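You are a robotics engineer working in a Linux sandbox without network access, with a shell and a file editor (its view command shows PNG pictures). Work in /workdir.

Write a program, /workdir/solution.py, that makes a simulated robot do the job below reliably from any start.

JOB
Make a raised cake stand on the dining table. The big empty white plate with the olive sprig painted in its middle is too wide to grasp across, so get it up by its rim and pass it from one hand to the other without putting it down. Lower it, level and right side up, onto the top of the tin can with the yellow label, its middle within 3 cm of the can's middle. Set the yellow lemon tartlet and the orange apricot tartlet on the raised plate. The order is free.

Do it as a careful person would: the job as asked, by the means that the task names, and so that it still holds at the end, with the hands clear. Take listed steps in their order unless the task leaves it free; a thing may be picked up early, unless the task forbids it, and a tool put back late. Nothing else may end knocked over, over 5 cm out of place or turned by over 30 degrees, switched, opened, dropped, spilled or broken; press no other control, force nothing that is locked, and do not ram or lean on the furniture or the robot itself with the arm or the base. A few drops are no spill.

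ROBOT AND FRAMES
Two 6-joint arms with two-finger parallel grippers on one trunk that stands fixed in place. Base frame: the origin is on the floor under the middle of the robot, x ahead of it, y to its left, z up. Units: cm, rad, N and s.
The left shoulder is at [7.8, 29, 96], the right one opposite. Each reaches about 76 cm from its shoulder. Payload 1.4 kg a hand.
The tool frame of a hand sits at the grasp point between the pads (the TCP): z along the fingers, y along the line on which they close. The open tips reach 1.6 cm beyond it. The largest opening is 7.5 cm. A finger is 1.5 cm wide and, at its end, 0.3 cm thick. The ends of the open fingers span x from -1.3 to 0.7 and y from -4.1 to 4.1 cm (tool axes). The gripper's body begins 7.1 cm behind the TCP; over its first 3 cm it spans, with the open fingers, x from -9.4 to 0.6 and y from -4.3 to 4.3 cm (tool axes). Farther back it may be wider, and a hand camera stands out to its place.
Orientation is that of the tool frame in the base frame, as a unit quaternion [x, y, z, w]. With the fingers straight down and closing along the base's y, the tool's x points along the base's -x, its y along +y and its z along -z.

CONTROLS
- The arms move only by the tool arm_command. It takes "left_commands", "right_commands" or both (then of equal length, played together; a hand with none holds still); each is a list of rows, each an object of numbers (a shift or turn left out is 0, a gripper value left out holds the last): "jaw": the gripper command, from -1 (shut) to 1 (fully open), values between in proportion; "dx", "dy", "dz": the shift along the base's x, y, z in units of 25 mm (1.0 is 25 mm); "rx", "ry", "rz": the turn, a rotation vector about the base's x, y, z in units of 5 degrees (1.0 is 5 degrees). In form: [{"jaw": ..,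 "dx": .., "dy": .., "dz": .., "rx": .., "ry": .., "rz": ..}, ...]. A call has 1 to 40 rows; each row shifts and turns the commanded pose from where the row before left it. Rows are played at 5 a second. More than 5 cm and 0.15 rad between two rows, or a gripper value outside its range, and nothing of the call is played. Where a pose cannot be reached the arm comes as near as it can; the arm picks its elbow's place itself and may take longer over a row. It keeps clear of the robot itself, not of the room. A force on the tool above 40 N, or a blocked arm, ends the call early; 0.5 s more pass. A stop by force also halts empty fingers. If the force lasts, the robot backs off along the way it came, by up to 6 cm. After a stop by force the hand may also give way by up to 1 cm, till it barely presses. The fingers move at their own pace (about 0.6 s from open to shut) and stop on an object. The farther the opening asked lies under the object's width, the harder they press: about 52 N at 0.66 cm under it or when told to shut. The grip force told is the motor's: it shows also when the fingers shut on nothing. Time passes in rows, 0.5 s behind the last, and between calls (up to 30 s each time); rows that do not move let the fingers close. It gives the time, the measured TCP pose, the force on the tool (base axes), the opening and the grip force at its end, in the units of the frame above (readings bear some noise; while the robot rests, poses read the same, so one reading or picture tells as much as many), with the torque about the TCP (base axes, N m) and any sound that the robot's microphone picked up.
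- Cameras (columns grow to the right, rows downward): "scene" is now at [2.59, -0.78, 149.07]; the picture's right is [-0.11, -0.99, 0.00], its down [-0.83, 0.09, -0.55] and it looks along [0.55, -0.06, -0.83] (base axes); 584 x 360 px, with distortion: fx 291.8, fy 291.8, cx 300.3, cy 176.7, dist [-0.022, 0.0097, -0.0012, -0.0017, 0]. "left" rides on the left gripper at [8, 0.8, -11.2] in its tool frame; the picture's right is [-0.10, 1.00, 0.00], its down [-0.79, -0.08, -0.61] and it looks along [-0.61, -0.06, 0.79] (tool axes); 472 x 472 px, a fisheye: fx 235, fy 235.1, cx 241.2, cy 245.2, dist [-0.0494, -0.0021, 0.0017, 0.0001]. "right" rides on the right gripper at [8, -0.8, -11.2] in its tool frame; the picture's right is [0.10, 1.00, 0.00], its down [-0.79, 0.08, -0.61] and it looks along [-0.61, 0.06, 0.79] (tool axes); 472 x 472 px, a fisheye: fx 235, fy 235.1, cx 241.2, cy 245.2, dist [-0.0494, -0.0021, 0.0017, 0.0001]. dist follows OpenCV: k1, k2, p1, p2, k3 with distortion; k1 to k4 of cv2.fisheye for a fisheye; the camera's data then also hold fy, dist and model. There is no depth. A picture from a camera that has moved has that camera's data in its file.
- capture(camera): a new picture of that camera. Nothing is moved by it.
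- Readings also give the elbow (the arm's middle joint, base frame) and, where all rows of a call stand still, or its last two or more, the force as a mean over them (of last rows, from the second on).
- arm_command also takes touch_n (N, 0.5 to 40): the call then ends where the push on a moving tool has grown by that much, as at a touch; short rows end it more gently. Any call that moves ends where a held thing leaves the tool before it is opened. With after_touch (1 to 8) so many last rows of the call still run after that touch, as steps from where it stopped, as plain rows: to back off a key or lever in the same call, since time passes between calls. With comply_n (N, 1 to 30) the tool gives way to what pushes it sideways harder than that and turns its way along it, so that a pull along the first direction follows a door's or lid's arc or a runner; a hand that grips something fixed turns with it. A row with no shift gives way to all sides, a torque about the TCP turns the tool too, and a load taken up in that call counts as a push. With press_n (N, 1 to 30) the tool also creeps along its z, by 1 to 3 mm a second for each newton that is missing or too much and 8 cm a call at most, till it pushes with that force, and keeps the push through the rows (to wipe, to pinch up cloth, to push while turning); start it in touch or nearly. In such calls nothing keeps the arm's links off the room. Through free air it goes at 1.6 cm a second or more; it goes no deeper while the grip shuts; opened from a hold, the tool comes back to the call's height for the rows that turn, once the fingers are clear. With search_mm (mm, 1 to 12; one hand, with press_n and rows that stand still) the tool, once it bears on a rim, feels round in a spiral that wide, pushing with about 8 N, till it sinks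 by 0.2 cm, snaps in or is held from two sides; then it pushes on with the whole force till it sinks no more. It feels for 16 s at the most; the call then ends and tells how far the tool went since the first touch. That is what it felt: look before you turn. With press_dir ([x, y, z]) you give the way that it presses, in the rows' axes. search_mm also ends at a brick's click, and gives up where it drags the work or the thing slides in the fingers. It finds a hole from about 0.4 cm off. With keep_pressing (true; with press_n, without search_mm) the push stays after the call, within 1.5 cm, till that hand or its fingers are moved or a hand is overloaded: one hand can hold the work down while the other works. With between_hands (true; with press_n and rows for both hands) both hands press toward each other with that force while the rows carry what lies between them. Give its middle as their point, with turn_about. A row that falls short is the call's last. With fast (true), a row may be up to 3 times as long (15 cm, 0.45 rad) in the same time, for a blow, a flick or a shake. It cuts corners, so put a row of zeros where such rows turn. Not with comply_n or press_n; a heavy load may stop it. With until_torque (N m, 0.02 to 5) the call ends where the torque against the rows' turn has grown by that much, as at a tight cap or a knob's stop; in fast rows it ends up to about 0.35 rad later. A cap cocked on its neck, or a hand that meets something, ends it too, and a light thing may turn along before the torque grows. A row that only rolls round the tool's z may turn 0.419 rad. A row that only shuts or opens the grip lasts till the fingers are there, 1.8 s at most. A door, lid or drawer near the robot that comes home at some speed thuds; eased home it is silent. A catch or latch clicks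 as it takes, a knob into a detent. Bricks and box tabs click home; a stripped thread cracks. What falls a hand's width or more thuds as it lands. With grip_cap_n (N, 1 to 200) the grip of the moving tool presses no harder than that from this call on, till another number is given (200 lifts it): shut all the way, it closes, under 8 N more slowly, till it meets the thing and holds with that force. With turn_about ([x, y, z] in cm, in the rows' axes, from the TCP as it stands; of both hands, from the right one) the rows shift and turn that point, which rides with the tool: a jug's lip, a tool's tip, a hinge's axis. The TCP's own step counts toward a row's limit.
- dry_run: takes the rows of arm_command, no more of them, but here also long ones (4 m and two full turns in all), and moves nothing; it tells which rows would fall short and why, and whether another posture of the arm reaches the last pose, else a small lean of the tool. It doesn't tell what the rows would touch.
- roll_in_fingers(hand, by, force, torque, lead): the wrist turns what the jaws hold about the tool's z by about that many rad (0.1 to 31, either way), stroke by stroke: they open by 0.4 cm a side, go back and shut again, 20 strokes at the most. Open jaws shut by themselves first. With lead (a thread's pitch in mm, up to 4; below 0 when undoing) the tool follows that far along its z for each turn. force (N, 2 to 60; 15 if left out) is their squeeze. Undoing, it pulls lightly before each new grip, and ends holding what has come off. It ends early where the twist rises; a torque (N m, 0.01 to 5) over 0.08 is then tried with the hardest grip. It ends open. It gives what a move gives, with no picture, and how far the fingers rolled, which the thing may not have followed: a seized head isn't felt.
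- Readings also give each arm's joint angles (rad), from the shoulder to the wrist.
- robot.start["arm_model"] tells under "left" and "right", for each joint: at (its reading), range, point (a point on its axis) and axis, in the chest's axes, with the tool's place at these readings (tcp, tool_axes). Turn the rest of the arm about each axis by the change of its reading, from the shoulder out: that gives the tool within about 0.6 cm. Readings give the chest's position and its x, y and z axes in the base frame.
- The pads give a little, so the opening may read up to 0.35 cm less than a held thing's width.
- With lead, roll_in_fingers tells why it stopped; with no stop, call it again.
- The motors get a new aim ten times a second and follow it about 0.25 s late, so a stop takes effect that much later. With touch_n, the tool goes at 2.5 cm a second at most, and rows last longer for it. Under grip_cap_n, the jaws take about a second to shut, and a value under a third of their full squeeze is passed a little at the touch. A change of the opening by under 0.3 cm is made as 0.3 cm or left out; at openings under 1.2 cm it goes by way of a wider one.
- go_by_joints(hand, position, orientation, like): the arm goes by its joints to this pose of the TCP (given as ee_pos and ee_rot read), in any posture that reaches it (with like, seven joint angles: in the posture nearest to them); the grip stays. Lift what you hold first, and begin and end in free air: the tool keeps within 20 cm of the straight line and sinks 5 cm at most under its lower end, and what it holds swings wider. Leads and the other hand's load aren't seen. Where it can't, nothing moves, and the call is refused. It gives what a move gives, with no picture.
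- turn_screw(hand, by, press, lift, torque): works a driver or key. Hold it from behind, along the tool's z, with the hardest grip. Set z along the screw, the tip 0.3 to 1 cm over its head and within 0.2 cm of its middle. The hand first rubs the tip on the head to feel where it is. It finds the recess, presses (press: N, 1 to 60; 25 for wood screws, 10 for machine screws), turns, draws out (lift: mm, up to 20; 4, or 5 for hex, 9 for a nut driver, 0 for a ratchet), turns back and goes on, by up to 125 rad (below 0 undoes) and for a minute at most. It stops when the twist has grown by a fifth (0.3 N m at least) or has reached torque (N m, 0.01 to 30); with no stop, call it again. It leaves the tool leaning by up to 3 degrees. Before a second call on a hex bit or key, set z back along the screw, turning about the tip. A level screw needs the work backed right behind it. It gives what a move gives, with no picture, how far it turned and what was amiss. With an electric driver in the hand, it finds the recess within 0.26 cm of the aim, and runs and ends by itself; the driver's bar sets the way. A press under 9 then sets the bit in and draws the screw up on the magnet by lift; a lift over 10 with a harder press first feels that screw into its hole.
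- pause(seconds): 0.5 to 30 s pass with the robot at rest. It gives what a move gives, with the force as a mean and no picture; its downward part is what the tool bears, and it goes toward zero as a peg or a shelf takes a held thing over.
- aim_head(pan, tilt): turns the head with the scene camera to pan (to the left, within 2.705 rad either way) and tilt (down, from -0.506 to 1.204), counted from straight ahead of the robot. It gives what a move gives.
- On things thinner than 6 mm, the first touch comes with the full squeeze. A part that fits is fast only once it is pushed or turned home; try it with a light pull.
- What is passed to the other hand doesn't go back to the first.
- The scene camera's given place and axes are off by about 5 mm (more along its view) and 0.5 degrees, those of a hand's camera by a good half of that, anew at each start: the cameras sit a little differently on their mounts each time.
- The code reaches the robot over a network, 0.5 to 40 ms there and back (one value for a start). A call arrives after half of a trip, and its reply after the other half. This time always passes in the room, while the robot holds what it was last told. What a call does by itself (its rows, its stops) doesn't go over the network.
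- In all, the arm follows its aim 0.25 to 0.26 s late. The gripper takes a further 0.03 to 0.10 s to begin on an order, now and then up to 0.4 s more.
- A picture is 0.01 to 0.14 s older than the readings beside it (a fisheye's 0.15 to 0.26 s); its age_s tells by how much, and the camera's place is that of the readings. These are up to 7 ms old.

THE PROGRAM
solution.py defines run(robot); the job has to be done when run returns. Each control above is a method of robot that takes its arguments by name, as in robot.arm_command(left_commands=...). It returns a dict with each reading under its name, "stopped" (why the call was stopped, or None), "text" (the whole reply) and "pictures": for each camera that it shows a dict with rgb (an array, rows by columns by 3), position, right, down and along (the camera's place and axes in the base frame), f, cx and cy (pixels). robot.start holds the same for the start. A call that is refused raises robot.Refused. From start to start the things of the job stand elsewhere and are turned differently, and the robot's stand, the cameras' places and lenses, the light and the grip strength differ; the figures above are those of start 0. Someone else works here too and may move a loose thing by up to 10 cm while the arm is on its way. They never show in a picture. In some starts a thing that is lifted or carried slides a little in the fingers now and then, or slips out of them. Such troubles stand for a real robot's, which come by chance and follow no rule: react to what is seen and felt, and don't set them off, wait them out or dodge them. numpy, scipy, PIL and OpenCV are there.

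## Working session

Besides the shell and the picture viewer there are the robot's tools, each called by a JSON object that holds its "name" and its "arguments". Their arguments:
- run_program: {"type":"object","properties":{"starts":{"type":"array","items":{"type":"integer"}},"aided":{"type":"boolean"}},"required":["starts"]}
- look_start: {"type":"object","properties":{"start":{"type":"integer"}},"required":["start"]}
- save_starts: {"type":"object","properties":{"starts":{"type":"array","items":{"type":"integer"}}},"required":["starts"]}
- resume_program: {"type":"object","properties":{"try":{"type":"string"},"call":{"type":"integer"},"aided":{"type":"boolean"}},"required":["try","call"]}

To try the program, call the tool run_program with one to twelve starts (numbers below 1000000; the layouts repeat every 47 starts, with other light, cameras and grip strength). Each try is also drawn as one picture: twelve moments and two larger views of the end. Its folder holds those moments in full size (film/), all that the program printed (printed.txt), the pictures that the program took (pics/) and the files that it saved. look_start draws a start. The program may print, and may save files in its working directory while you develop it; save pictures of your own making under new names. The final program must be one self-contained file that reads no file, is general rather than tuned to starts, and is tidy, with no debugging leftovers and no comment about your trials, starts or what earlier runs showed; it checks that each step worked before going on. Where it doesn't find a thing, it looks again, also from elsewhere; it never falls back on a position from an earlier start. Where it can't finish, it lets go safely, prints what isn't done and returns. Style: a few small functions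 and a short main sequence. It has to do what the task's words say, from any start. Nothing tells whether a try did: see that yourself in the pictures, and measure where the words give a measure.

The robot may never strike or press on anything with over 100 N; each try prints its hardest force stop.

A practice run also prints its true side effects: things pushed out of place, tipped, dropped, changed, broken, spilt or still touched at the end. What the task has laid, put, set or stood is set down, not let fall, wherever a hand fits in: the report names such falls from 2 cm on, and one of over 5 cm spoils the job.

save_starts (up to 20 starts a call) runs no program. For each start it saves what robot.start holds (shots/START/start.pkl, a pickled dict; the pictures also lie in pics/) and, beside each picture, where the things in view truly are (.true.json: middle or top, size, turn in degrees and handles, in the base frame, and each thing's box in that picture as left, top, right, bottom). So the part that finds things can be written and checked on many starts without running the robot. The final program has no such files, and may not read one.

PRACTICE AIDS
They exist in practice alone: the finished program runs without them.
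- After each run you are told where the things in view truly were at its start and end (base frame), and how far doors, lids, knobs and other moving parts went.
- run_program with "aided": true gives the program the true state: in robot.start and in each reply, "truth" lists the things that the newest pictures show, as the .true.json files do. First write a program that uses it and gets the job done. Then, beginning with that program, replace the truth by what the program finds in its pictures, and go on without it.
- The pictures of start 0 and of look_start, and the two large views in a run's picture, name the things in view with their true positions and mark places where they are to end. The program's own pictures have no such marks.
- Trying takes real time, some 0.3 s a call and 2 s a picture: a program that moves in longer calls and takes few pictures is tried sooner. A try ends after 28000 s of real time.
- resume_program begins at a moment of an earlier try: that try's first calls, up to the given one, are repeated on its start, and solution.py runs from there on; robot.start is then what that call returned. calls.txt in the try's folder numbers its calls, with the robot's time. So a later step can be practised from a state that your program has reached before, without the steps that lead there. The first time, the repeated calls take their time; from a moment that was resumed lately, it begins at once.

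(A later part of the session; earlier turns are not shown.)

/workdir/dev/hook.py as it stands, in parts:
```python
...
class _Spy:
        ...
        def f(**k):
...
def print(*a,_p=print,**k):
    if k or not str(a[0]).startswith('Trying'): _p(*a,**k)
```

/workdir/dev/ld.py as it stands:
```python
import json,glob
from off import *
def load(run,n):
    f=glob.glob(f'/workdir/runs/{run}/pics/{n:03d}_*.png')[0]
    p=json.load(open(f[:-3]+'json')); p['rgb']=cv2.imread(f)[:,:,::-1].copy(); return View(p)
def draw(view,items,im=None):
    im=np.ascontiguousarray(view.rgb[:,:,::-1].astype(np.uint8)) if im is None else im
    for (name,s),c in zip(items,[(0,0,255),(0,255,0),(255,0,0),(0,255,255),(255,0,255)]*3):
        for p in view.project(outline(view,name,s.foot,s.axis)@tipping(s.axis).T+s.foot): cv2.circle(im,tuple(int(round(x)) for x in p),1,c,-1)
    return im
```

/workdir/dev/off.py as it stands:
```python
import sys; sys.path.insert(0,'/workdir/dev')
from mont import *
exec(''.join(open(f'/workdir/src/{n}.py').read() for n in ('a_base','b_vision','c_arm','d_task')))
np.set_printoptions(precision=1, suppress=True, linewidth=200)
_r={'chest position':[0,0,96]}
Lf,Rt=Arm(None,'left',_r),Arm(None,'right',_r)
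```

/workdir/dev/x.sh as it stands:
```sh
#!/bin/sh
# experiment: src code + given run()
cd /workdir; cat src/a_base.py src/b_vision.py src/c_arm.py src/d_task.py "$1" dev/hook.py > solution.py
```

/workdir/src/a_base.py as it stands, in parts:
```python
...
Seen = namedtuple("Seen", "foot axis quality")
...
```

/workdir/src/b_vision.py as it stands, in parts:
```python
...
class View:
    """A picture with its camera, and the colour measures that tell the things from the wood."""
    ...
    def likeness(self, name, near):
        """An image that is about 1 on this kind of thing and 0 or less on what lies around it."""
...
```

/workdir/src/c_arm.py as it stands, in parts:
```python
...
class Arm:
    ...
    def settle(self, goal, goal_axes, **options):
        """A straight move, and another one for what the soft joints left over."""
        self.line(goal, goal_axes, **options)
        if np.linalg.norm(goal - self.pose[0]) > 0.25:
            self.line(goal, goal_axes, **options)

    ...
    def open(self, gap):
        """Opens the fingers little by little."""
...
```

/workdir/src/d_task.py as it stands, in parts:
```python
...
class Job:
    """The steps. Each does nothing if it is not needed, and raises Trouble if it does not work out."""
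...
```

```bash
cd /workdir; for r in 2013 2016; do grep -E "^#[0-9]+ (pick_tartlet:85[5-9]|raise_tartlet|place_tartlet|withdraw:[0-9]+<place| ).* l \[" runs/057_start$r/log.txt | cut -c1-150 | tail -13;echo; done;  grep -E "^#(7[6-9]|8[0-9]) " runs/057_start2022/log.txt | cut -c1-330
```

```text
#82 withdraw:907<place_tartlet:881 t127 l [ 22.1  49.1 103. ] [31 79  1] F[0 0 0] g5.83 0N 
#99 pick_tartlet:855<serve:890 t145 l [63.8 18.1 79.9] [-10  44   0] F[-5  1  2] g7.5 0N 
#100 pick_tartlet:856<serve:890 t148 l [63.9 18.1 80. ] [-10  44   0] F[-2  1  0] g3.47 16N 
#103 raise_tartlet:865<place_tartlet:873 t152 l [58.9 19.1 94.9] [-10  45   0] F[ 1 -1 -3] g4.06 1N 
#104 raise_tartlet:869<place_tartlet:873 t156 l [ 42.   13.1 105.6] [-38  43   0] F[ 4 -1  1] g4.06 0N 
#111 place_tartlet:877<serve:891 t162 l [ 44.6  -4.5 106.6] [-38  44   0] F[-4  4 -4] g4.06 1N 
#112 place_tartlet:877<serve:891 t163 l [ 45.1  -4.7 106.5] [-38  44   0] F[-3  4 -5] g4.06 1N 
#114 place_tartlet:879<serve:891 t165 l [ 46.5  -6.4 101.5] [-38  44   0] F[1 1 2] g4.06 1N 
#115 place_tartlet:879<serve:891 t167 l [ 46.3  -6.6 100.5] [-38  44   0] F[0 0 1] g4.06 1N 
#116 place_tartlet:880<serve:891 t168 l [46.9 -7.2 98.4] [-38  44   0] F[-1  1  1] g4.06 1N 
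#117 withdraw:900<place_tartlet:881 t171 l [47.  -7.3 98.2] [-37  44   0] F[0 0 1] g5.87 0N 
#118 withdraw:905<place_tartlet:881 t173 l [ 45.8  -6.3 103. ] [-38  45   0] F[ 1  0 -1] g5.87 0N 
#119 withdraw:907<place_tartlet:881 t179 l [ 21.7  49.1 102.9] [32 79  2] F[1 0 1] g5.87 0N 

#146 pick_tartlet:855<serve:890 t238 l [58.5 23.4 81.2] [-6 44  0] F[0 1 1] g7.5 0N 
#147 pick_tartlet:856<serve:890 t241 l [58.5 23.4 81.3] [-5 43  0] F[-1  0  0] g4.22 2N stopped in row 8 (left hand): the held thing left the tool; th
#154 raise_tartlet:865<place_tartlet:873 t248 l [52.9 23.9 96.8] [-5 45  0] F[ 0  1 -3] g4.09 0N 
#156 raise_tartlet:869<place_tartlet:873 t252 l [ 41.7  13.3 105.3] [-38  44   0] F[ 2 -1 -1] g4.09 1N 
#163 place_tartlet:877<serve:891 t258 l [ 44.8  -4.5 107.5] [-39  43   0] F[-4  5 -4] g4.09 1N 
#164 place_tartlet:877<serve:891 t259 l [ 45.1  -4.5 107. ] [-38  44   0] F[-3  4 -3] g4.09 1N 
#166 place_tartlet:879<serve:891 t261 l [ 46.9  -7.9 102.1] [-38  45   0] F[-5  5 -3] g4.09 1N 
#167 place_tartlet:879<serve:891 t262 l [ 47.2  -8.2 102.4] [-38  44   0] F[-3  4 -2] g4.09 0N 
#168 place_tartlet:880<serve:891 t264 l [ 47.8  -8.7 100.3] [-38  43   0] F[0 1 2] g4.09 1N 
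#169 place_tartlet:880<serve:891 t266 l [47.8 -8.7 99.8] [-38  44   0] F[1 0 2] g4.09 0N 
#170 withdraw:900<place_tartlet:881 t268 l [47.9 -8.6 99.5] [-37  44   0] F[-4  4 -2] g5.8 0N 
#171 withdraw:905<place_tartlet:881 t269 l [ 46.7  -7.8 103.3] [-37  45   0] F[-5  5 -4] g5.8 0N 
#172 withdraw:907<place_tartlet:881 t277 l [ 22.1  49.  103.1] [29 79  0] F[2 1 2] g5.8 0N 

#76 carry:680<pick_tartlet:845 PIC32 scene [din [52.1 -5.7 96.9] 1] [lem [53.1 -1.2 97.8] 1]
#77 carry:679<pick_tartlet:845 t106 r [ 46.8 -14.1  98.4] [54 12 88] F[ 1 -2 -9] g0.36 51N 
#78 carry:680<pick_tartlet:845 PIC33 scene [din [52.4 -5.8 97.4] 1] [lem [53.5 -1.3 98.2] 1]
#79 pick_tartlet:846<serve:890 t112 l [53.6 20.  99.2] [-13  44  -1] F[-3  0  0] g7.49 0N 
#80 pick_tartlet:848<serve:890 t114 l [56.4 19.1 92.6] [-12  43   0] F[1 0 3] g7.49 0N 
#81 pick_tartlet:848<serve:890 t115 l [55.9 19.2 91.6] [-12  44   0] F[2 0 1] g7.49 0N 
#82 pick_tartlet:849<serve:890 PIC34 left
#83 pick_tartlet:848<serve:890 t117 l [57.9 18.9 83.6] [-12  45   0] F[-4  1  2] g7.49 0N 
#84 pick_tartlet:848<serve:890 t118 l [58.5 19.  83.6] [-12  44   0] F[-4  0  1] g7.49 0N 
#85 pick_tartlet:849<serve:890 PIC35 left [apr [54.9 20.  76.5] 0]
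#86 pick_tartlet:855<serve:890 t121 l [64.2 17.6 78.1] [-11  42   1] F[ 3 -2  0] g7.49 0N stopped in row 12 (left hand): the force on the tool passed its limit at 40 N (the readings are from after the stop); the commanded pose is now the measured one NOTE stops so far: 1, the hardest at 40 N
#88 withdraw:905<clear_hands:914 t127 l [ 56.4  19.2 103.8] [-12  43   1] F[ 0  1 -3] g7.49 0N  NOTE stops so far: 1, the hardest at 40 N
#89 withdraw:907<clear_hands:914 t132 l [ 21.8  48.9 103.2] [32 79  3] F[ 0 -2  0] g7.49 0N  NOTE stops so far: 1, the hardest at 40 N
```

```bash
cd /workdir && cat runs/051*/printed.txt | cut -c1-260; grep -E "^#([6-9]|1[0-9]|2[01]) " -A1 runs/057_start2016/log.txt | grep -v "^--" | cut -c1-150
```

```text
7.5 4.05 2 5.71/0.0 6.02 6.02 5.76 5.71 5.71 5.41 5.41 5.41 5.14 5.11 5.11 4.85 4.80 4.80 4.56 4.51 4.51 4.50 4.42 4.33 4.28 4.26 4.26 4.25 4.25 4.23 4.23 4.24 4.17 4.11 4.01 4.10 dt0.081 4.06 1.2
7.5 4.05 2 6.48/0.0 6.77 6.77 6.77 6.47 6.46 6.47 6.19 6.17 6.17 5.88 5.88 5.88 5.58 5.58 5.57 5.29 5.28 5.27 4.97 4.97 4.97 4.68 4.68 4.68 4.38 4.38 4.38 4.20 4.19 4.16 4.10 4.09 dt0.081 4.08 1.4
7.3 4.05 2 4.2/1.3 4.47 4.29 4.24 4.23 4.23 4.20 4.21 4.15 4.07 3.98 3.91 3.88 3.86 3.83 3.83 3.83 3.80 3.80 3.80 4.10 4.11 4.11 4.11 4.11 4.12 4.12 4.11 4.12 4.12 4.06 4.05 4.04 dt0.081 4.06 0.7
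6.3 4.05 2 4.2/2.8 4.45 4.30 4.23 4.21 4.20 4.17 4.16 4.16 4.07 3.97 3.90 3.89 3.83 3.82 3.80 3.79 3.79 3.79 3.79 3.79 4.09 4.09 4.09 4.10 4.09 4.10 4.10 4.11 4.10 4.05 4.05 4.04 dt0.084 4.08 0.6
7.5 5.0 2 5.62/0.0 5.91 5.90 5.90 5.62 5.60 5.60 5.53 5.32 5.32 5.23 4.99 4.98 4.99 4.98 4.99 4.98 4.99 4.98 4.99 4.99 4.98 4.99 4.99 4.99 4.99 4.99 4.99 4.99 4.98 4.99 4.99 4.98 dt0.081 4.99 0.1
#6 search:602<lift_plate:754 PIC0 scene [din [ 54.1 -41.   76.5] 0] [can [68.5  0.4 76.5] 0] [lem [52.3 11.  76.5] 0] [apr [58.2 24.  76.5] 0]
      fit plate [ 53.2 -40.2  77.8] ax[ 0.8 -0.7] q1.00
#7 scoop:696<lift_plate:758 t18 r [ 38.4 -47.6  87.2] [25 20 87] F[ 0 -1  2] g2.98 0N 
#8 scoop:698<lift_plate:758 PIC1 right
      fit plate [ 53.  -41.4  77.9] ax[-0.2 -0.7] q0.89
#9 scoop:699<lift_plate:758 t20 r [ 38.7 -47.8  82.7] [26 19 88] F[-1  1  2] g2.98 0N 
#10 scoop:699<lift_plate:758 t21 r [ 39.2 -48.2  82.8] [26 18 88] F[-2  2  2] g2.98 0N 
#11 scoop:698<lift_plate:758 PIC2 right
      fit plate [ 53.  -41.3  77.9] ax[-0.1 -0.7] q0.85
#12 scoop:699<lift_plate:758 t23 r [ 39.6 -47.7  80.7] [26 18 88] F[0 0 2] g2.98 0N 
#13 scoop:700<lift_plate:758 PIC3 right
      fit plate [ 48.2 -39.7  79.9] ax[-2.8 -5.2] q0.51
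#14 scoop:701<lift_plate:758 t27 r [ 40.2 -44.8  81.5] [26 14 89] F[ 0 -2  1] g2.98 0N 
#15 scoop:702<lift_plate:758 t28 r [ 40.  -44.6  80. ] [26 14 89] F[-2  1  3] g2.98 0N 
#16 scoop:704<lift_plate:758 PIC4 right
      fit plate [ 49.6 -39.6  79. ] ax[-2.5 -3.1] q0.48
#17 scoop:707<lift_plate:758 t31 r [ 42.  -45.1  80.1] [26 14 89] F[-3  1  2] g2.98 0N 
#18 scoop:704<lift_plate:758 PIC5 right
      fit plate [ 51.  -42.7  78.5] ax[-1.2  1.8] q0.50
#19 pinch:686<scoop:710 t34 r [ 42.  -45.1  79.8] [26 14 90] F[-3  0  1] g0.28 60N 
#20 hoist:730<lift_plate:759 t37 r [ 41.2 -45.6  85.2] [26 12 92] F[ 2 -2 -9] g0.28 60N 
#21 carry:671<hoist:732 PIC6 scene [din [ 53.7 -41.7  82.3] 3]
      fit plate [ 52.9 -41.   83.5] ax[ 3.1 -2.7] q0.95
```

```bash
cd /workdir && python3 - <<'E'
import pickle
for r in ('2013','2016','2017'):
    S=pickle.load(open(f'runs/057_start{r}/shots.pkl','rb')); last=None
    for s in S:
        t=[t for t in s['truth'] or [] if t['name'].startswith('apr')]
        if t:
            k={a:b for a,b in t[0].items() if a not in('centre','foot_top_z','name','yaw','tilt')}
            if k!=last: print(r,s['tag'],t[0]); last=k
print(S[-1]['state'].keys())
E
cat > dev/x9.py <<'E'
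import time
def pixgap(rgb):
    L=rgb[288:300].astype(float).max(2).mean(0); th=(np.percentile(L[150:330],5)+L[235:250].mean())/2
    l=r=242
    while L[l]>th and l>100: l-=1
    while L[r]>th and r<400: r+=1
    return (r-(th-L[r])/(L[r-1]-L[r]))-(l+(th-L[l])/(L[l+1]-L[l]))
PLAN=[(a+p,a) for a in (4.35,4.3,4.25,4.2,4.15) for p in (0.4,0.4,0.8)]
def run(robot):
    job=Job(robot); arm=job.left; home=job.right.pose; R=robot._r
    px=lambda: pixgap(R.capture(camera='left')['pictures']['left']['rgb'])
    print(list(R.capture(camera='left')))
    def go(aim,row={},tail=[{}],**k):
        r=R.arm_command(left_commands=[{"jaw": aim/3.75-1,**row}]+tail,**k); job.readings.update(r)
        s=f"{r['left_finger_gap']}/{r['left_grip_force']}"+('S' if r['stopped'] else '')
        return s
    cal=[]
    for g in (6.5,4.8): go(g); cal.append((px(),arm.gap))
    k=np.polyfit(*np.array(cal).T,1)
    for n,(pre,aim) in enumerate(PLAN):
        go(5.8,{'dz':-0.12}); job.right.settle(*home); b=go(pre); a=go(aim,{'dz':0.12},[]); t=job.readings['clock']; S=[]
        for i in range(16):
            S.append(np.polyval(k,px())); time.sleep(0.04)
        r=R.pause(seconds=0.5)
        print(aim,b,a,' '.join(f'{s:.2f}' for s in S),'|',r['left_finger_gap'],r['left_grip_force'],r['stopped'] or '')
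E
sh dev/x.sh dev/x9.py
```

```text
2013 #6 search:602<lift_plate:754 {'name': 'apricot tartlet', 'centre': [64.4, 18.5, 78.8], 'size': [4.6, 4.6, 4.6], 'yaw': -166.0, 'tilt': 0, 'foot_top_z': [76.5, 81.1]}
2016 #6 search:602<lift_plate:754 {'name': 'apricot tartlet', 'centre': [58.2, 24.0, 78.8], 'size': [4.6, 4.6, 4.6], 'yaw': 71.0, 'tilt': 0, 'foot_top_z': [76.5, 81.1]}
2017 #6 search:602<lift_plate:754 {'name': 'apricot tartlet', 'centre': [60.2, 21.2, 78.8], 'size': [4.6, 4.6, 4.6], 'yaw': -179.0, 'tilt': 0, 'foot_top_z': [76.5, 81.1]}
dict_keys(['stopped', 'clock', 'left_ee_pos', 'left_ee_rot', 'left_wrist_force', 'left_ft_torque', 'left_finger_gap', 'left_grip_force', 'left_joint angles', 'left_elbow', 'right_ee_pos', 'right_ee_rot', 'right_wrist_force', 'right_ft_torque', 'right_finger_gap', 'right_grip_force', 'right_joint angles', 'right_elbow', "left joints allow a turn about the tool's z of", 'chest position', 'chest axes', 'head pan, tilt'])
```

{"name": "resume_program", "arguments": {"try": "057_start2013", "call": 99}}

```text
start 2013: the program ran to its end; ended at 272 s after 334 calls; force stops 0; side effects: apricot tartlet is still touched; dinner plate is still touched; picture: runs/058_start2013/film.png
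truly, at the start (base frame, cm): dinner plate middle [62.3, -25.6, 77.4], turned 91.0 degrees; can of fruit middle [58.5, 5.9, 82.2], turned 176.0 degrees; lemon tartlet middle [51.4, 19.7, 78.1], turned -94.0 degrees; apricot tartlet middle [64.4, 18.5, 78.8], turned -166.0 degrees
truly, at the end (base frame, cm): dinner plate middle [51.5, -6.3, 93.2], turned 101.0 degrees; can of fruit middle [58.5, 5.9, 82.2], turned 176.0 degrees; lemon tartlet middle [53.1, -2.4, 94.5], turned -92.0 degrees; apricot tartlet middle [64.3, 18.0, 78.8], turned -168.0 degrees; wire napkin holder middle [83.0, 44.5, 81.1], turned 166.0 degrees; white napkin middle [83.0, 44.4, 77.8], its own corners [[92.3, 50.0, 77.7], [91.7, 50.2, 77.8], [91.7, 49.7, 77.9], [91.8, 49.5, 78.0]], 27% lying open; flower jug middle [95.1, 29.6, 86.6], turned 130.0 degrees; flower bunch middle [96.9, 27.5, 101.9], turned 180.0 degrees
['stopped', 'text', 'taken', 'pictures']
4.35 4.69/0.1 4.2/0.9S 4.16 4.17 4.17 4.16 4.17 4.17 4.17 4.17 4.17 4.17 4.17 4.17 4.17 4.16 4.17 4.17 | 4.2 1.8 
4.35 4.69/0.0 4.32/0.6S 4.29 4.29 4.29 4.28 4.28 4.28 4.29 4.29 4.29 4.29 4.29 4.29 4.28 4.29 4.29 4.29 | 4.32 0.8 
4.35 5.12/0.1 4.33/0.7S 4.29 4.29 4.29 4.29 4.29 4.29 4.29 4.30 4.29 4.29 4.29 4.29 4.29 4.29 4.29 4.29 | 4.32 0.9 
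4.3 4.73/0.1 4.15/1.1S 4.12 4.11 4.11 4.11 4.10 4.11 4.11 4.10 4.10 4.10 4.10 4.10 4.10 4.10 4.10 4.10 | 4.15 1.3 
4.3 4.74/0.0 4.18/0.7S 4.16 4.14 4.13 4.15 4.13 4.13 4.13 4.15 4.13 4.13 4.13 4.13 4.13 4.13 4.13 4.13 | 4.18 0.7 
4.3 5.08/0.2 4.3/1.2 4.28 4.27 4.27 4.27 4.27 4.27 4.27 4.27 4.27 4.27 4.27 4.27 4.27 4.27 4.27 4.27 | 4.28 0.4 
4.25 4.69/0.0 4.18/0.5S 4.13 4.13 4.13 4.13 4.13 4.13 4.13 4.13 4.13 4.13 4.13 4.13 4.13 4.13 4.13 4.13 | 4.18 1.2 
4.25 4.67/0.1 4.11/1.2S 4.10 4.09 4.10 4.09 4.09 4.09 4.10 4.09 4.09 4.09 4.10 4.09 4.10 4.10 4.09 4.10 | 4.11 1.6 
4.25 5.02/0.0 4.23/1.1S 4.22 4.22 4.22 4.22 4.22 4.22 4.22 4.22 4.22 4.22 4.22 4.22 4.22 4.22 4.22 4.22 | 4.23 0.8 
4.2 4.62/0.0 4.1/1.3S 4.09 4.09 4.08 4.09 4.09 4.09 4.08 4.09 4.08 4.08 4.09 4.08 4.08 4.09 4.08 4.09 | 4.1 1.5 
4.2 4.61/0.0 4.06/2.2S 4.05 4.02 4.04 4.02 4.01 4.01 4.04 4.04 4.02 4.01 4.01 4.01 4.01 4.01 4.01 4.01 | 4.05 1.4 
4.2 5.05/0.0 4.17/1.0S 4.13 4.12 4.12 4.12 4.12 4.12 4.12 4.13 4.13 4.12 4.12 4.12 4.12 4.12 4.12 4.12 | 4.17 1.1 
4.15 4.57/0.0 4.06/1.8S 4.05 4.05 4.05 4.05 4.05 4.05 4.05 4.05 4.05 4.05 4.05 4.05 4.05 4.05 4.05 4.05 | 4.06 1.9 
4.15 4.57/0.1 4.05/1.5S 4.01 4.01 4.01 4.01 4.01 4.01 4.01 4.02 4.01 4.01 4.01 4.01 4.01 4.01 4.01 4.01 | 4.05 1.4 
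4.15 4.95/0.0 4.03/1.8S 4.01 4.00 4.00 4.00 4.00 4.00 4.00 4.00 4.00 4.00 4.00 4.00 4.00 4.00 4.00 4.00 | 4.03 1.8
```

```bash
cd /workdir; grep -A6 -E "^#(13|16) " runs/057_start2016/log.txt | cut -c1-100; grep -A4 -E "^#(82|85) " runs/057_start2022/log.txt | grep fit; cat > dev/t52.py <<'E'
from ld import *
ims=[]
S=pickle.load(open('runs/057_start2016/shots.pkl','rb'))
for i in (3,4):
    v=View(S[i]['pic']); F=S[i]['fits']; near=Seen(*F[0][2][:2],1)
    ims.append(draw(v,[('plate',near),('plate',Seen(*max(F,key=lambda f:f[1][2])[1]))]))
    if i==3: ims.append(np.dstack([np.clip(v.likeness('plate',near.foot),0,1)*255]*3).astype(np.uint8))
S=pickle.load(open('runs/057_start2022/shots.pkl','rb'))
v=View(S[35]['pic']); ims.append(draw(v,[(f[0],Seen(*f[1])) for f in S[35]['fits']]))
cv2.imwrite('dev/v.png',np.vstack([np.hstack(ims[:2]),np.hstack(ims[2:])]))
E
python3 dev/t52.py
```

```text
#13 scoop:700<lift_plate:758 PIC3 right
      fit plate [ 48.2 -39.7  79.9] ax[-2.8 -5.2] q0.51
      fit plate [ 49.4 -40.3  79.7] ax[-3.7 -4. ] q0.57
      fit plate [ 47.8 -42.   80. ] ax[-3.7 -1.3] q0.47
      fit plate [ 66.2 -37.1  83.4] ax[-13.2 -11.7] q0.11
      fit plate [ 44.9 -42.   77. ] ax[16.4  1.6] q0.08
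      fit plate [ 50.9 -43.8  75.6] ax[10.5 -0.8] q0.63
--
#16 scoop:704<lift_plate:758 PIC4 right
      fit plate [ 49.6 -39.6  79. ] ax[-2.5 -3.1] q0.48
      fit plate [ 50.4 -41.2  79.1] ax[-3.9 -0.8] q0.51
      fit plate [ 48.  -40.5  78. ] ax[ 8.9 -1. ] q0.45
      fit plate [ 49.3 -43.8  83.7] ax[-15.5   1. ] q0.13
      fit plate [ 50.3 -39.8  79. ] ax[-3.1 -2.5] q0.50
      fit plate [ 46.  -40.9  78.6] ax[-3.3 -5.2] q0.20
      fit apricot [60.2 18.7 75.6] ax[0. 0.] q0.72
      fit apricot [60.2 18.7 75.6] ax[0. 0.] q0.72
      fit apricot [64.  17.2 72.1] ax[0. 0.] q0.42
      fit apricot [54.6 20.4 76.4] ax[0. 0.] q0.70
```

View /workdir/dev/v.png

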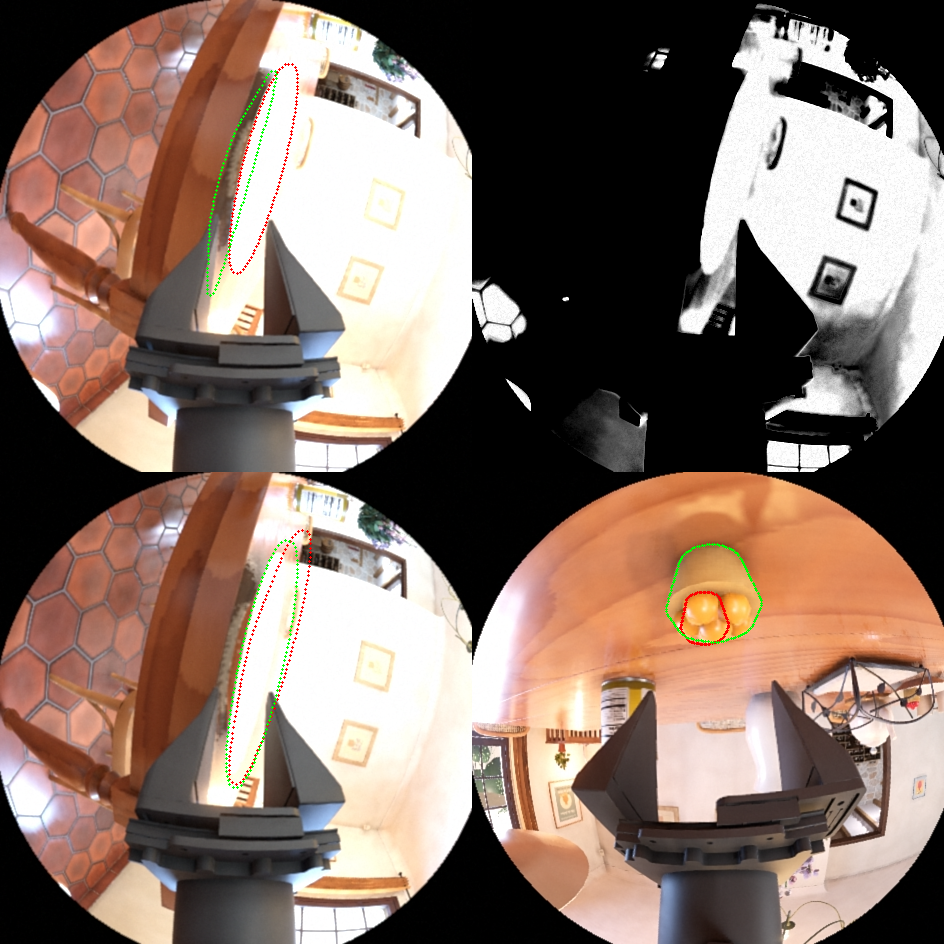

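```bash
cd /workdir && cat build.sh && wc -l src/*.py && cat src/a_base.py src/b_vision.py
```

```text
#!/bin/sh
cd /workdir; cat src/a_base.py src/b_vision.py src/c_arm.py src/d_task.py > solution.py
[ "$1" = final ] || cat dev/hook.py >> solution.py
python3 -c "import ast;ast.parse(open('/workdir/solution.py').read())"
   69 src/a_base.py
  217 src/b_vision.py
  178 src/c_arm.py
  492 src/d_task.py
  956 total
"""Builds a cake stand: plate up by its rim, from hand to hand, onto the can, two tartlets on it.

Units are cm, rad and N, in the robot's base frame.
"""
from collections import namedtuple
from contextlib import suppress
from itertools import product

import cv2
import numpy as np
from scipy.ndimage import maximum_filter
from scipy.optimize import least_squares
from scipy.spatial.transform import Rotation

deg = np.radians
UP = np.array([0.0, 0.0, 1.0])
DINING_HEIGHT = 76.0            # first guess of the table's top; the plate's outline gives the real one

# All things are round: rings of (radius, height), counted from the middle of their foot.
SHAPES = {
    "plate": np.array([(7.0, 0.0), (12.42, 1.45), (12.42, 1.8)]),
    "can": np.array([(4.25, 0.0), (4.25, 11.5)]),
    "lemon": np.array([(1.55, 1.65), (1.85, 2.1), (1.45, 2.7), (0.5, 3.15)]),      # the fruit, which stands out most
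    "lemon with crust": np.array([(1.88, 0.0), (2.26, 1.53), (1.48, 2.75), (0.5, 3.2)]),
    "apricot": np.array([(1.65, 0.0), (2.22, 3.05), (1.7, 4.0), (0.55, 4.6)]),
}
PLATE_WEIGHT, PLATE_FLOOR = 4.5, 0.8
TARTLETS = ("lemon", "apricot")

Seen = namedtuple("Seen", "foot axis quality")


class Trouble(Exception):
    """A step did not work out."""


def level_at(foot):
    return Seen(foot, UP, 1.0)


def unit(v):
    return v / np.linalg.norm(v, axis=-1, keepdims=True)


def bearing(angle):
    return np.array([np.cos(angle), np.sin(angle), 0.0])


def direction(start, goal):
    return np.arctan2(goal[1] - start[1], goal[0] - start[0])


def apart(a, b):
    """Horizontal distance."""
    return float(np.hypot(a[0] - b[0], a[1] - b[1]))


def turn(vector):
    return Rotation.from_rotvec(vector).as_matrix()


def tipping(axis):
    """The shortest turn that takes the vertical to this axis."""
    return turn(np.cross(UP, axis) / np.sinc(tilt(axis) / np.pi))


def tilt(axis):
    return float(np.arccos(np.clip(axis[2], -1, 1)))


# ---------------------------------------------------------------- seeing

class View:
    """A picture with its camera, and the colour measures that tell the things from the wood."""

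    def __init__(self, picture):
        self.rgb = picture["rgb"].astype(np.float32)
        self.place = np.array(picture["position"], float)
        self.axes = Rotation.from_matrix(np.column_stack([picture[k] for k in ("right", "down", "along")])).as_matrix()
        self.focal = np.array([picture["f"], picture.get("fy", picture["f"])])
        self.centre = np.array([picture["cx"], picture["cy"]])
        self.dist = picture.get("dist", np.zeros(5))
        self.fisheye = picture.get("model") == "fisheye"
        smooth = cv2.GaussianBlur(self.rgb, (0, 0), 0.7)
        r, g, b = np.moveaxis(np.log(smooth + 12), 2, 0)
        self.yellow, self.red, self.light = 2 * g - r - b, r - g, smooth.max(axis=2)

    def project(self, points):
        x, y, z = np.moveaxis((points - self.place) @ self.axes, -1, 0)
        if self.fisheye:
            off = np.hypot(x, y) + 1e-9
            angle = np.arctan2(off, z)
            gain = angle * np.polyval([*self.dist[::-1], 1], angle ** 2) / off
            u, v = x * gain, y * gain
        else:
            k1, k2, p1, p2, k3 = self.dist
            x, y = x / np.maximum(z, 1), y / np.maximum(z, 1)
            r2 = x * x + y * y
            gain = np.polyval([k3, k2, k1, 1], r2)
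            u = x * gain + 2 * p1 * x * y + p2 * (r2 + 2 * x * x)
            v = y * gain + 2 * p2 * x * y + p1 * (r2 + 2 * y * y)
        return np.stack([u, v], -1) * self.focal + self.centre

    def at(self, image, points):
        """The image's values where these points of the room show."""
        return sample(image, self.project(points))

    def likeness(self, name, near):
        """An image that is about 1 on this kind of thing and 0 or less on what lies around it."""
        if name == "plate":
            r, g, b = np.moveaxis(self.rgb, 2, 0)
            tone = np.dstack([(r + g + b) / 6, 2 * g - r - b, r - g]) / 40
            white = np.median(self.at(tone, ring_points([(8, 0.7), (9.5, 1.0), (11, 1.4)]) + near), axis=0)
            return 1 - np.linalg.norm(tone - white, axis=2)
        around = ring_points([(r, 0) for r in ((9, 12, 15) if name == "can" else (4.5, 5.5, 7))]) + near
        lit = self.at(self.light, around) > 0.6 * np.percentile(self.at(self.light, around), 75)
        if name == "can":
            wood = np.percentile(self.at(self.red, around)[lit], 60) if lit.any() else 0.4
            return (wood - self.red) / 0.2
        ground = np.median(self.at(self.yellow, around)[lit]) if lit.any() else 0.0
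        if name == "lemon":
            return 2.5 * (self.yellow - ground) / max(self.fruit_colour(near)[0] - ground, 0.3) - 0.8
        return (self.yellow - ground) / 0.3

    def fruit_colour(self, foot):
        """How yellow and how red a tartlet that stands there is, where it is yellowest."""
        points = ring_points(product((0.4, 1.2), (1.5, 2.5, 3.5)), 12) + foot
        yellow, red = self.at(self.yellow, points), self.at(self.red, points)
        fruit = yellow >= np.percentile(yellow, 70)
        return yellow[fruit].mean(), red[fruit].mean()


def sample(image, pixels):
    flat = pixels.reshape(-1, 2).astype(np.float32)
    rows = np.resize(flat, (len(flat) // 1000 + 1, 1000, 2))
    values = cv2.remap(image, rows, None, cv2.INTER_LINEAR, borderMode=cv2.BORDER_CONSTANT)
    return values.reshape(-1, *image.shape[2:])[:len(flat)].reshape(pixels.shape[:-1] + image.shape[2:])


def ring_points(rings, count=72):
    angle = np.linspace(0, 2 * np.pi, count, endpoint=False)
    return np.vstack([np.column_stack([r * np.cos(angle), r * np.sin(angle), np.full(count, z)]) for r, z in rings])


def outline(view, name, foot, axis, count=120):
    """Evenly spaced points of a thing, in its own frame, that lie on its outline in this view."""
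    body = ring_points(SHAPES[name])
    pixels = view.project(body @ tipping(axis).T + foot)
    loop = cv2.convexHull(pixels.astype(np.float32), returnPoints=False)[:, 0]
    loop = np.append(loop, loop[0])
    run = np.append(0, np.cumsum(np.linalg.norm(np.diff(pixels[loop], axis=0), axis=1)))
    steps = np.linspace(0, run[-1], count, endpoint=False)
    return np.column_stack([np.interp(steps, run, c) for c in body[loop].T])


def edges_along(view, image, pixels, outward, reach):
    """For each outline pixel: how far outward the image drops, and whether it clearly does."""
    steps = np.arange(-reach - 2, reach + 2.1, 0.5)
    spots = pixels[:, None] + steps[:, None] * outward[:, None]
    profile = sample(image, spots)
    capped = np.clip(profile, 0, 1)
    drop = capped[:, 1:-7] - capped[:, 7:-1] + 0.1 * np.tanh(profile[:, 2:-6] - profile[:, 6:-2])
    best = drop.argmax(axis=1)
    rows, window = np.arange(len(pixels))[:, None], best[:, None] + np.arange(8)
    slope = np.maximum(-np.diff(profile, axis=1), 0)[rows, window] ** 2 + 1e-9
    unhidden = sample(view.light, spots)[rows, window].min(axis=1) > 0.3 * np.median(view.light)
    return (slope * (steps[window] + 0.25)).sum(axis=1) / slope.sum(axis=1), (drop.max(axis=1) > 0.3) & unhidden


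def fit(view, name, foot, axis=UP, reach=8, standing=False):
    """Fits a thing's outline to the picture. Only the plate may tilt; a standing thing keeps its height."""
    start = np.append(foot, axis[:2] / axis[2])
    free = np.array([1, 1, not standing, name == "plate", name == "plate"], float)
    pose = lambda d: ((start + d * free)[:3], unit(np.append((start + d * free)[3:], 1)))
    change = np.zeros(5)
    for width in (reach, 0.6 * reach, 4, 3, 2):
        body = outline(view, name, *pose(change))
        shown = lambda d: view.project(body @ tipping(pose(d)[1]).T + pose(d)[0])
        pixels = shown(change)
        outward = unit((np.roll(pixels, -1, 0) - np.roll(pixels, 1, 0))[:, ::-1] * [1, -1])
        offset, clear = edges_along(view, view.likeness(name, pose(change)[0]), pixels, outward, width)
        misses = lambda d: (((shown(d) - pixels) * outward).sum(axis=1) - offset)[clear]
        for scale in (max(width / 4, 0.7), 0.7):
            change = least_squares(lambda d: np.append(misses(d), d * [0.1, 0.1, 0.1, 1, 1]), change,
                                   loss="cauchy", f_scale=scale, x_scale=[1, 1, 1, 0.05, 0.05]).x
    return Seen(*pose(change), np.sum(np.abs(misses(change)) < (1.5 if view.fisheye else 0.9)) / len(body))


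def spots_like(view, name, image, centre, span, count=4):
    """The places on a level square round centre where the thing's outline holds most of the image."""
    shape, step = SHAPES[name], 1.5 if name == "plate" else 0.8
    ticks = np.arange(-span, span + 0.1, step)
    feet = centre + np.stack(np.meshgrid(ticks, ticks, [0.0], indexing="ij"), -1)[:, :, 0]
    middle = (shape[0, 1] + shape[-1, 1]) / 2 * UP
    sight = unit(feet + middle - view.place)[:, :, None]
    across = unit(np.cross(sight, UP))
    angle = np.linspace(0, 2 * np.pi, 12, endpoint=False)[:, None] + 0.1
    ways = np.cos(angle) * across + np.sin(angle) * np.cross(sight, across)
    flat = ways * [1, 1, 0]
    ring = shape[np.argmax(np.linalg.norm(flat, axis=-1)[..., None] * shape[:, 0] + ways[..., 2:] * shape[:, 1], -1)]
    border = ring[..., :1] * unit(flat) + ring[..., 1:] * UP - middle
    value = lambda offsets: view.at(image, feet[:, :, None] + middle + offsets)
    inside = (value(0.35 * border) + value(0.75 * border)).mean(axis=-1) / 2
    outside = np.sort(value(border + 1.3 * ways), axis=-1)
    score = inside - outside[..., 3 if name in TARTLETS else 0:].mean(axis=-1)
    peaks = score == maximum_filter(score, size=int(2 * shape[:, 0].max() / step) | 1)
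    order = np.argsort(-score[peaks])[:count]
    return list(zip(feet[peaks][order], score[peaks][order]))


def paleness(view):
    """About 1 on what is much less red than the wood, 0 on the wood."""
    lit = view.light > 0.8 * np.median(view.light)
    return np.clip((np.percentile(view.red[lit], 60) - view.red) / 0.25, 0, 1) * lit


def find_plate(view, centre, span):
    """The plate with the olive sprig, with its foot near the height of centre."""
    for foot, _ in spots_like(view, "plate", paleness(view), centre, span):
        seen = fit(view, "plate", foot, reach=20 if view.fisheye else 8)
        blue = view.at(view.rgb, ring_points([(r, 0.4) for r in np.arange(0.5, 4, 0.3)]) + seen.foot)[:, 2]
        if seen.quality > 0.4 and abs(seen.foot[2] - centre[2]) < 6 and blue.min() < 0.9 * blue.max():
            return seen
    return None


def find_can(view, centre, span):
    """The can: a pale upright cylinder with yellow on it."""
    for foot, score in spots_like(view, "can", paleness(view), centre, span, count=6):
        seen = fit(view, "can", foot, reach=16 if view.fisheye else 5, standing=not view.fisheye)
        label = view.at(view.yellow, ring_points([(3.8, z) for z in (2, 4, 6)]) + seen.foot)
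        if score > 0.25 and seen.quality > 0.3 and np.percentile(label, 97) > np.median(view.yellow) + 0.4:
            return seen
    return None


def covered(view, name, seen, point):
    """Whether a point shows within a thing's outline."""
    border = view.project(outline(view, name, seen.foot, seen.axis) @ tipping(seen.axis).T + seen.foot)
    return cv2.pointPolygonTest(border.astype(np.float32), tuple(view.project(point)), True) > -1


def finger_reaches(view, plate, hand, radius):
    """Whether the dark finger of the hand at this place shows on the plate as far in as this radius."""
    arc = np.array([radius * bearing(direction(plate.foot, hand) + angle) for angle in np.linspace(-0.45, 0.45, 40)])
    light = view.at(view.light, (arc + 1.4 * UP) @ tipping(plate.axis).T + plate.foot)
    return light.min() < 0.6 * np.percentile(light, 80)


def tartlet_shows(view, middle):
    """Whether all of a small patch round this point is as yellow as a tartlet."""
    patch = view.at(view.yellow, ring_points(product((0.4, 1.0), (-0.8, 0, 0.5)), 12) + middle)
    return np.percentile(patch, 35) > np.median(view.yellow) + 0.12


def kind_of_tartlet(view, foot, least_lemon):
    """The lemon tartlet is by far the yellower."""
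    yellow, red = view.fruit_colour(foot)
    return "lemon" if yellow - red > least_lemon else "apricot"


def find_tartlet(view, name, centre, span, **others):
    """A small spot of the tartlet's colour that is not on one of the other things."""
    spots = [foot for foot, score in spots_like(view, name, view.yellow, centre, span, count=8) if score > 0.135
             and not any(covered(view, *other, foot + 2 * UP) for other in others.items() if other[1])]
    found = map(level_at, spots)
    if view.fisheye:
        found = sorted((fit(view, name, foot, reach=15) for foot in [centre] + spots), key=lambda seen: -seen.quality)
    for seen in found:
        if (seen.quality > 0.35 and np.all(np.abs(seen.foot - centre) <= [span, span, 6])
                and kind_of_tartlet(view, seen.foot, 0.4 if view.fisheye else 0.5) == name):
            return with_crust(view, seen) if view.fisheye and name == "lemon" else seen
    return None


def with_crust(view, fruit):
    """The round crust tells the lemon tartlet's distance better than its fruit does."""
    whole = fit(view, "lemon with crust", fruit.foot, reach=6)
    return whole if whole.quality > 0.5 and np.linalg.norm(whole.foot - fruit.foot) < 2.5 else fruit


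def tartlets_on(view, plate):
    """The feet of the tartlets that stand on the plate, by name."""
    spots = spots_like(view, "apricot", view.yellow, plate.foot + PLATE_FLOOR * UP, 10, count=3)
    feet = [foot for foot, score in spots if score > 0.12 and apart(foot, plate.foot) < 10]
    return dict(zip(TARTLETS if len(feet) != 1 else [kind_of_tartlet(view, feet[0], 0.4)], feet))
```

```bash
cd /workdir && cat src/c_arm.py
```

```text
# ---------------------------------------------------------------- moving

def grip_frame(heading, pitch, roll=0.0):
    """Tool axes with the fingers along heading, pitched down; at roll 0 the camera is underneath."""
    along = np.cos(pitch) * bearing(heading) - np.sin(pitch) * UP
    across = bearing(heading + np.pi / 2)
    return np.column_stack([np.cross(across, along), across, along]) @ turn(roll * UP)


def turn_between(first, second):
    return Rotation.from_matrix(second @ first.T).as_rotvec()


def moved(pose, step):
    return pose[0] + step[:3], turn(step[3:]) @ pose[1]


def eased(count):
    return (1 - np.cos(np.pi * np.arange(1, count + 1) / count)) / 2


def rows_for(step, count):
    """A shift and turn as so many equal rows."""
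    row = step / count / np.repeat([2.5, deg(5)], 3)
    return [dict(zip(("dx", "dy", "dz", "rx", "ry", "rz"), map(float, row)))] * count


def jaw_row(gap):
    return {"jaw": float(gap) / 3.75 - 1}


class Arm:
    """One arm: its geometry, its moves and its camera. A pose is (position, matrix of the tool's axes)."""

    UPPER, FORE, BEND, WRIST, HAND, OFFSET = 26.4, 25.22, 0.24, 7.4, 16.62, 4.4
    STIFFNESS = np.array([9000, 9000, 9000, 850, 750, 750])     # N cm / rad
    CAMERA = np.array([8.9, 0, -12.4])                          # middle of its housing, in the tool's axes
    STAND = np.array([17, 44, 87])                              # upper front corner of the robot's stand

    def __init__(self, robot, name, readings):
        self.robot, self.name, self.readings = robot, name, readings
        self.side = 1 if name == "left" else -1
        self.base = np.array(readings["chest position"]) + [6, 30 * self.side, 0]
        self.load = None

    @property
    def pose(self):
        return (np.array(self.readings[f"{self.name}_ee_pos"]),
                Rotation.from_quat(self.readings[f"{self.name}_ee_rot"]).as_matrix())

    @property
    def gap(self):
        return self.readings[f"{self.name}_finger_gap"]

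    @property
    def squeeze(self):
        return self.readings[f"{self.name}_grip_force"]

    def joints(self, position, axes):
        """The joint angles of a pose, and by how much the arm could stretch farther."""
        x, z = axes[:, 0], axes[:, 2]
        wrist = position - self.HAND * z - self.OFFSET * x - self.base
        swivel = np.arctan2(wrist[1], wrist[0])
        out = bearing(swivel)
        dip = np.arctan2(z @ out, z[2]) % (2 * np.pi)
        far, high = wrist @ out - self.WRIST * np.sin(dip) - 2, wrist[2] - self.WRIST * np.cos(dip)
        span = np.hypot(far, high)
        elbow = np.arccos(np.clip((span ** 2 - self.UPPER ** 2 - self.FORE ** 2) / (2 * self.UPPER * self.FORE), -1, 1))
        shoulder = np.arctan2(far, high) - np.arctan2(self.FORE * np.sin(elbow), self.UPPER + self.FORE * np.cos(elbow))
        plain = np.cos(dip) * out - np.sin(dip) * UP
        angles = [swivel, shoulder, elbow, dip - shoulder - elbow - self.BEND,
                  np.arcsin(z @ bearing(swivel + np.pi / 2)), np.arctan2(np.cross(plain, x) @ z, plain @ x)]
        return np.array(angles), self.UPPER + self.FORE - span

    def pose_at(self, angles):
        swivel, shoulder, elbow, nod, yaw, roll = angles
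        link = lambda angle: np.sin(angle) * bearing(swivel) + np.cos(angle) * UP
        dip = shoulder + elbow + self.BEND + nod
        wrist = (self.base + 2 * bearing(swivel) + self.UPPER * link(shoulder)
                 + self.FORE * link(shoulder + elbow) + self.WRIST * link(dip))
        z = np.cos(yaw) * link(dip) + np.sin(yaw) * bearing(swivel + np.pi / 2)
        x = turn(roll * z) @ link(dip + np.pi / 2)
        return wrist + self.HAND * z + self.OFFSET * x, np.column_stack([x, np.cross(z, x), z])

    def ease(self, *poses):
        """The least distance, in rad, from the arm's limits over these poses; below 0 is out of reach."""
        margins = []
        for position, axes in poses:
            (_, shoulder, elbow, nod, yaw, roll), stretch = self.joints(position, axes)
            off_stand = np.linalg.norm(np.maximum(np.abs(position + axes @ self.CAMERA) - self.STAND, 0)) - 2.5
            margins += [2 - shoulder, 2.7 - elbow, 1.4 - abs(nod), 2 * (1.4 - abs(yaw)), 2 - abs(roll),
                        stretch / 10, off_stand / 10]
        return min(margins)

    def within_reach(self, pose):
        """The pose, drawn in as far as the stretched arm needs."""
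        lacking = max(0.2 - self.joints(*pose)[1], 0)
        return pose[0] - lacking * bearing(direction(self.base, pose[0])), pose[1]

    def sag(self, pose, middle):
        """The shift and turn by which the soft joints give under a plate whose middle (tool axes) is this."""
        angles = self.joints(*pose)[0]
        position, axes = self.pose_at(angles)
        nudged = [self.pose_at(angles + 1e-3 * joint) for joint in np.eye(6)]
        levers = np.array([(position - place + (axes - turned) @ middle)[2] for place, turned in nudged]) / 1e-3
        place, turned = self.pose_at(angles + PLATE_WEIGHT * levers / self.STIFFNESS)
        return np.append(place - position, turn_between(axes, turned))

    def command(self, rows, **options):
        for first in range(0, len(rows), 40):
            reply = self.robot.arm_command(**{f"{self.name}_commands": rows[first:first + 40]}, **options)
            self.readings.update(reply)
            if reply["stopped"]:
                raise Trouble(f"the {self.name} arm {reply['stopped']}")

    def follow(self, poses, gap=None, **options):
        rows, (position, axes) = [], self.pose
        jaw = {} if gap is None else jaw_row(gap)
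        for goal, goal_axes in poses:
            step = np.append(goal - position, turn_between(axes, goal_axes))
            count = int(max(np.linalg.norm(step[:3]) / 4, np.linalg.norm(step[3:]) / 0.14)) + 1
            rows += [{**row, **jaw} for row in rows_for(step, count)]
            position, axes = goal, goal_axes
        self.command(rows + [{}], **options)

    def line(self, goal, goal_axes=None, speed=10, **options):
        """A straight move that starts and ends softly."""
        position, axes = self.pose
        twist = np.zeros(3) if goal_axes is None else turn_between(axes, goal_axes)
        count = int(5 * (np.linalg.norm(goal - position) + 25 * np.linalg.norm(twist)) / speed) + 2
        self.follow([(position + s * (goal - position), turn(s * twist) @ axes) for s in eased(count)], **options)

    def shift(self, offset, **options):
        self.line(self.pose[0] + offset, **options)

    def settle(self, goal, goal_axes, **options):
        """A straight move, and another one for what the soft joints left over."""
        self.line(goal, goal_axes, **options)
        if np.linalg.norm(goal - self.pose[0]) > 0.25:
            self.line(goal, goal_axes, **options)

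    def swing(self, goal, goal_axes, **options):
        """A long move through free air, joint by joint; the arm swivels where it is drawn in the most."""
        start, end = self.joints(*self.pose)[0], self.joints(goal, goal_axes)[0]
        outward = apart(goal, self.base) > apart(self.pose[0], self.base)
        via = np.append(end[0], start[1:]) if outward else np.append(start[0], end[1:])
        self.follow([self.pose_at(first + s * (last - first)) for first, last in ((start, via), (via, end))
                     for s in eased(int(np.abs(last - first).max() / 0.1) + 2)], **options)

    def park(self):
        """Out of the head camera's way."""
        place = self.base + [16, 19 * self.side, 6]
        if np.linalg.norm(place - self.pose[0]) > 3:
            self.swing(place, grip_frame(deg(30) * self.side, deg(80)))

    def shut(self):
        self.command([jaw_row(0)] * 5)

    def nip(self, gap):
        """Closes on a soft thing to this opening, from a little wider, and tells how hard the fingers press."""
        with suppress(Trouble):     # fingers that sink into it may stop the call as if it were gone
            self.command([jaw_row(gap + 0.4)] * 5 + [jaw_row(gap)] * 3)
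        self.readings.update(self.robot.pause(seconds=0.5))
        return self.squeeze

    def open(self, gap):
        """Opens the fingers little by little."""
        self.load = None
        for _ in range(4):
            if self.gap < gap - 0.4:
                self.command([jaw_row(width) for width in np.linspace(self.gap, gap, 7)[1:]] + [{}])
        if self.gap < gap - 1.5:
            raise Trouble(f"the {self.name} hand does not open")

    def look(self):
        return View(self.robot.capture(camera=self.name)["pictures"][self.name])
```

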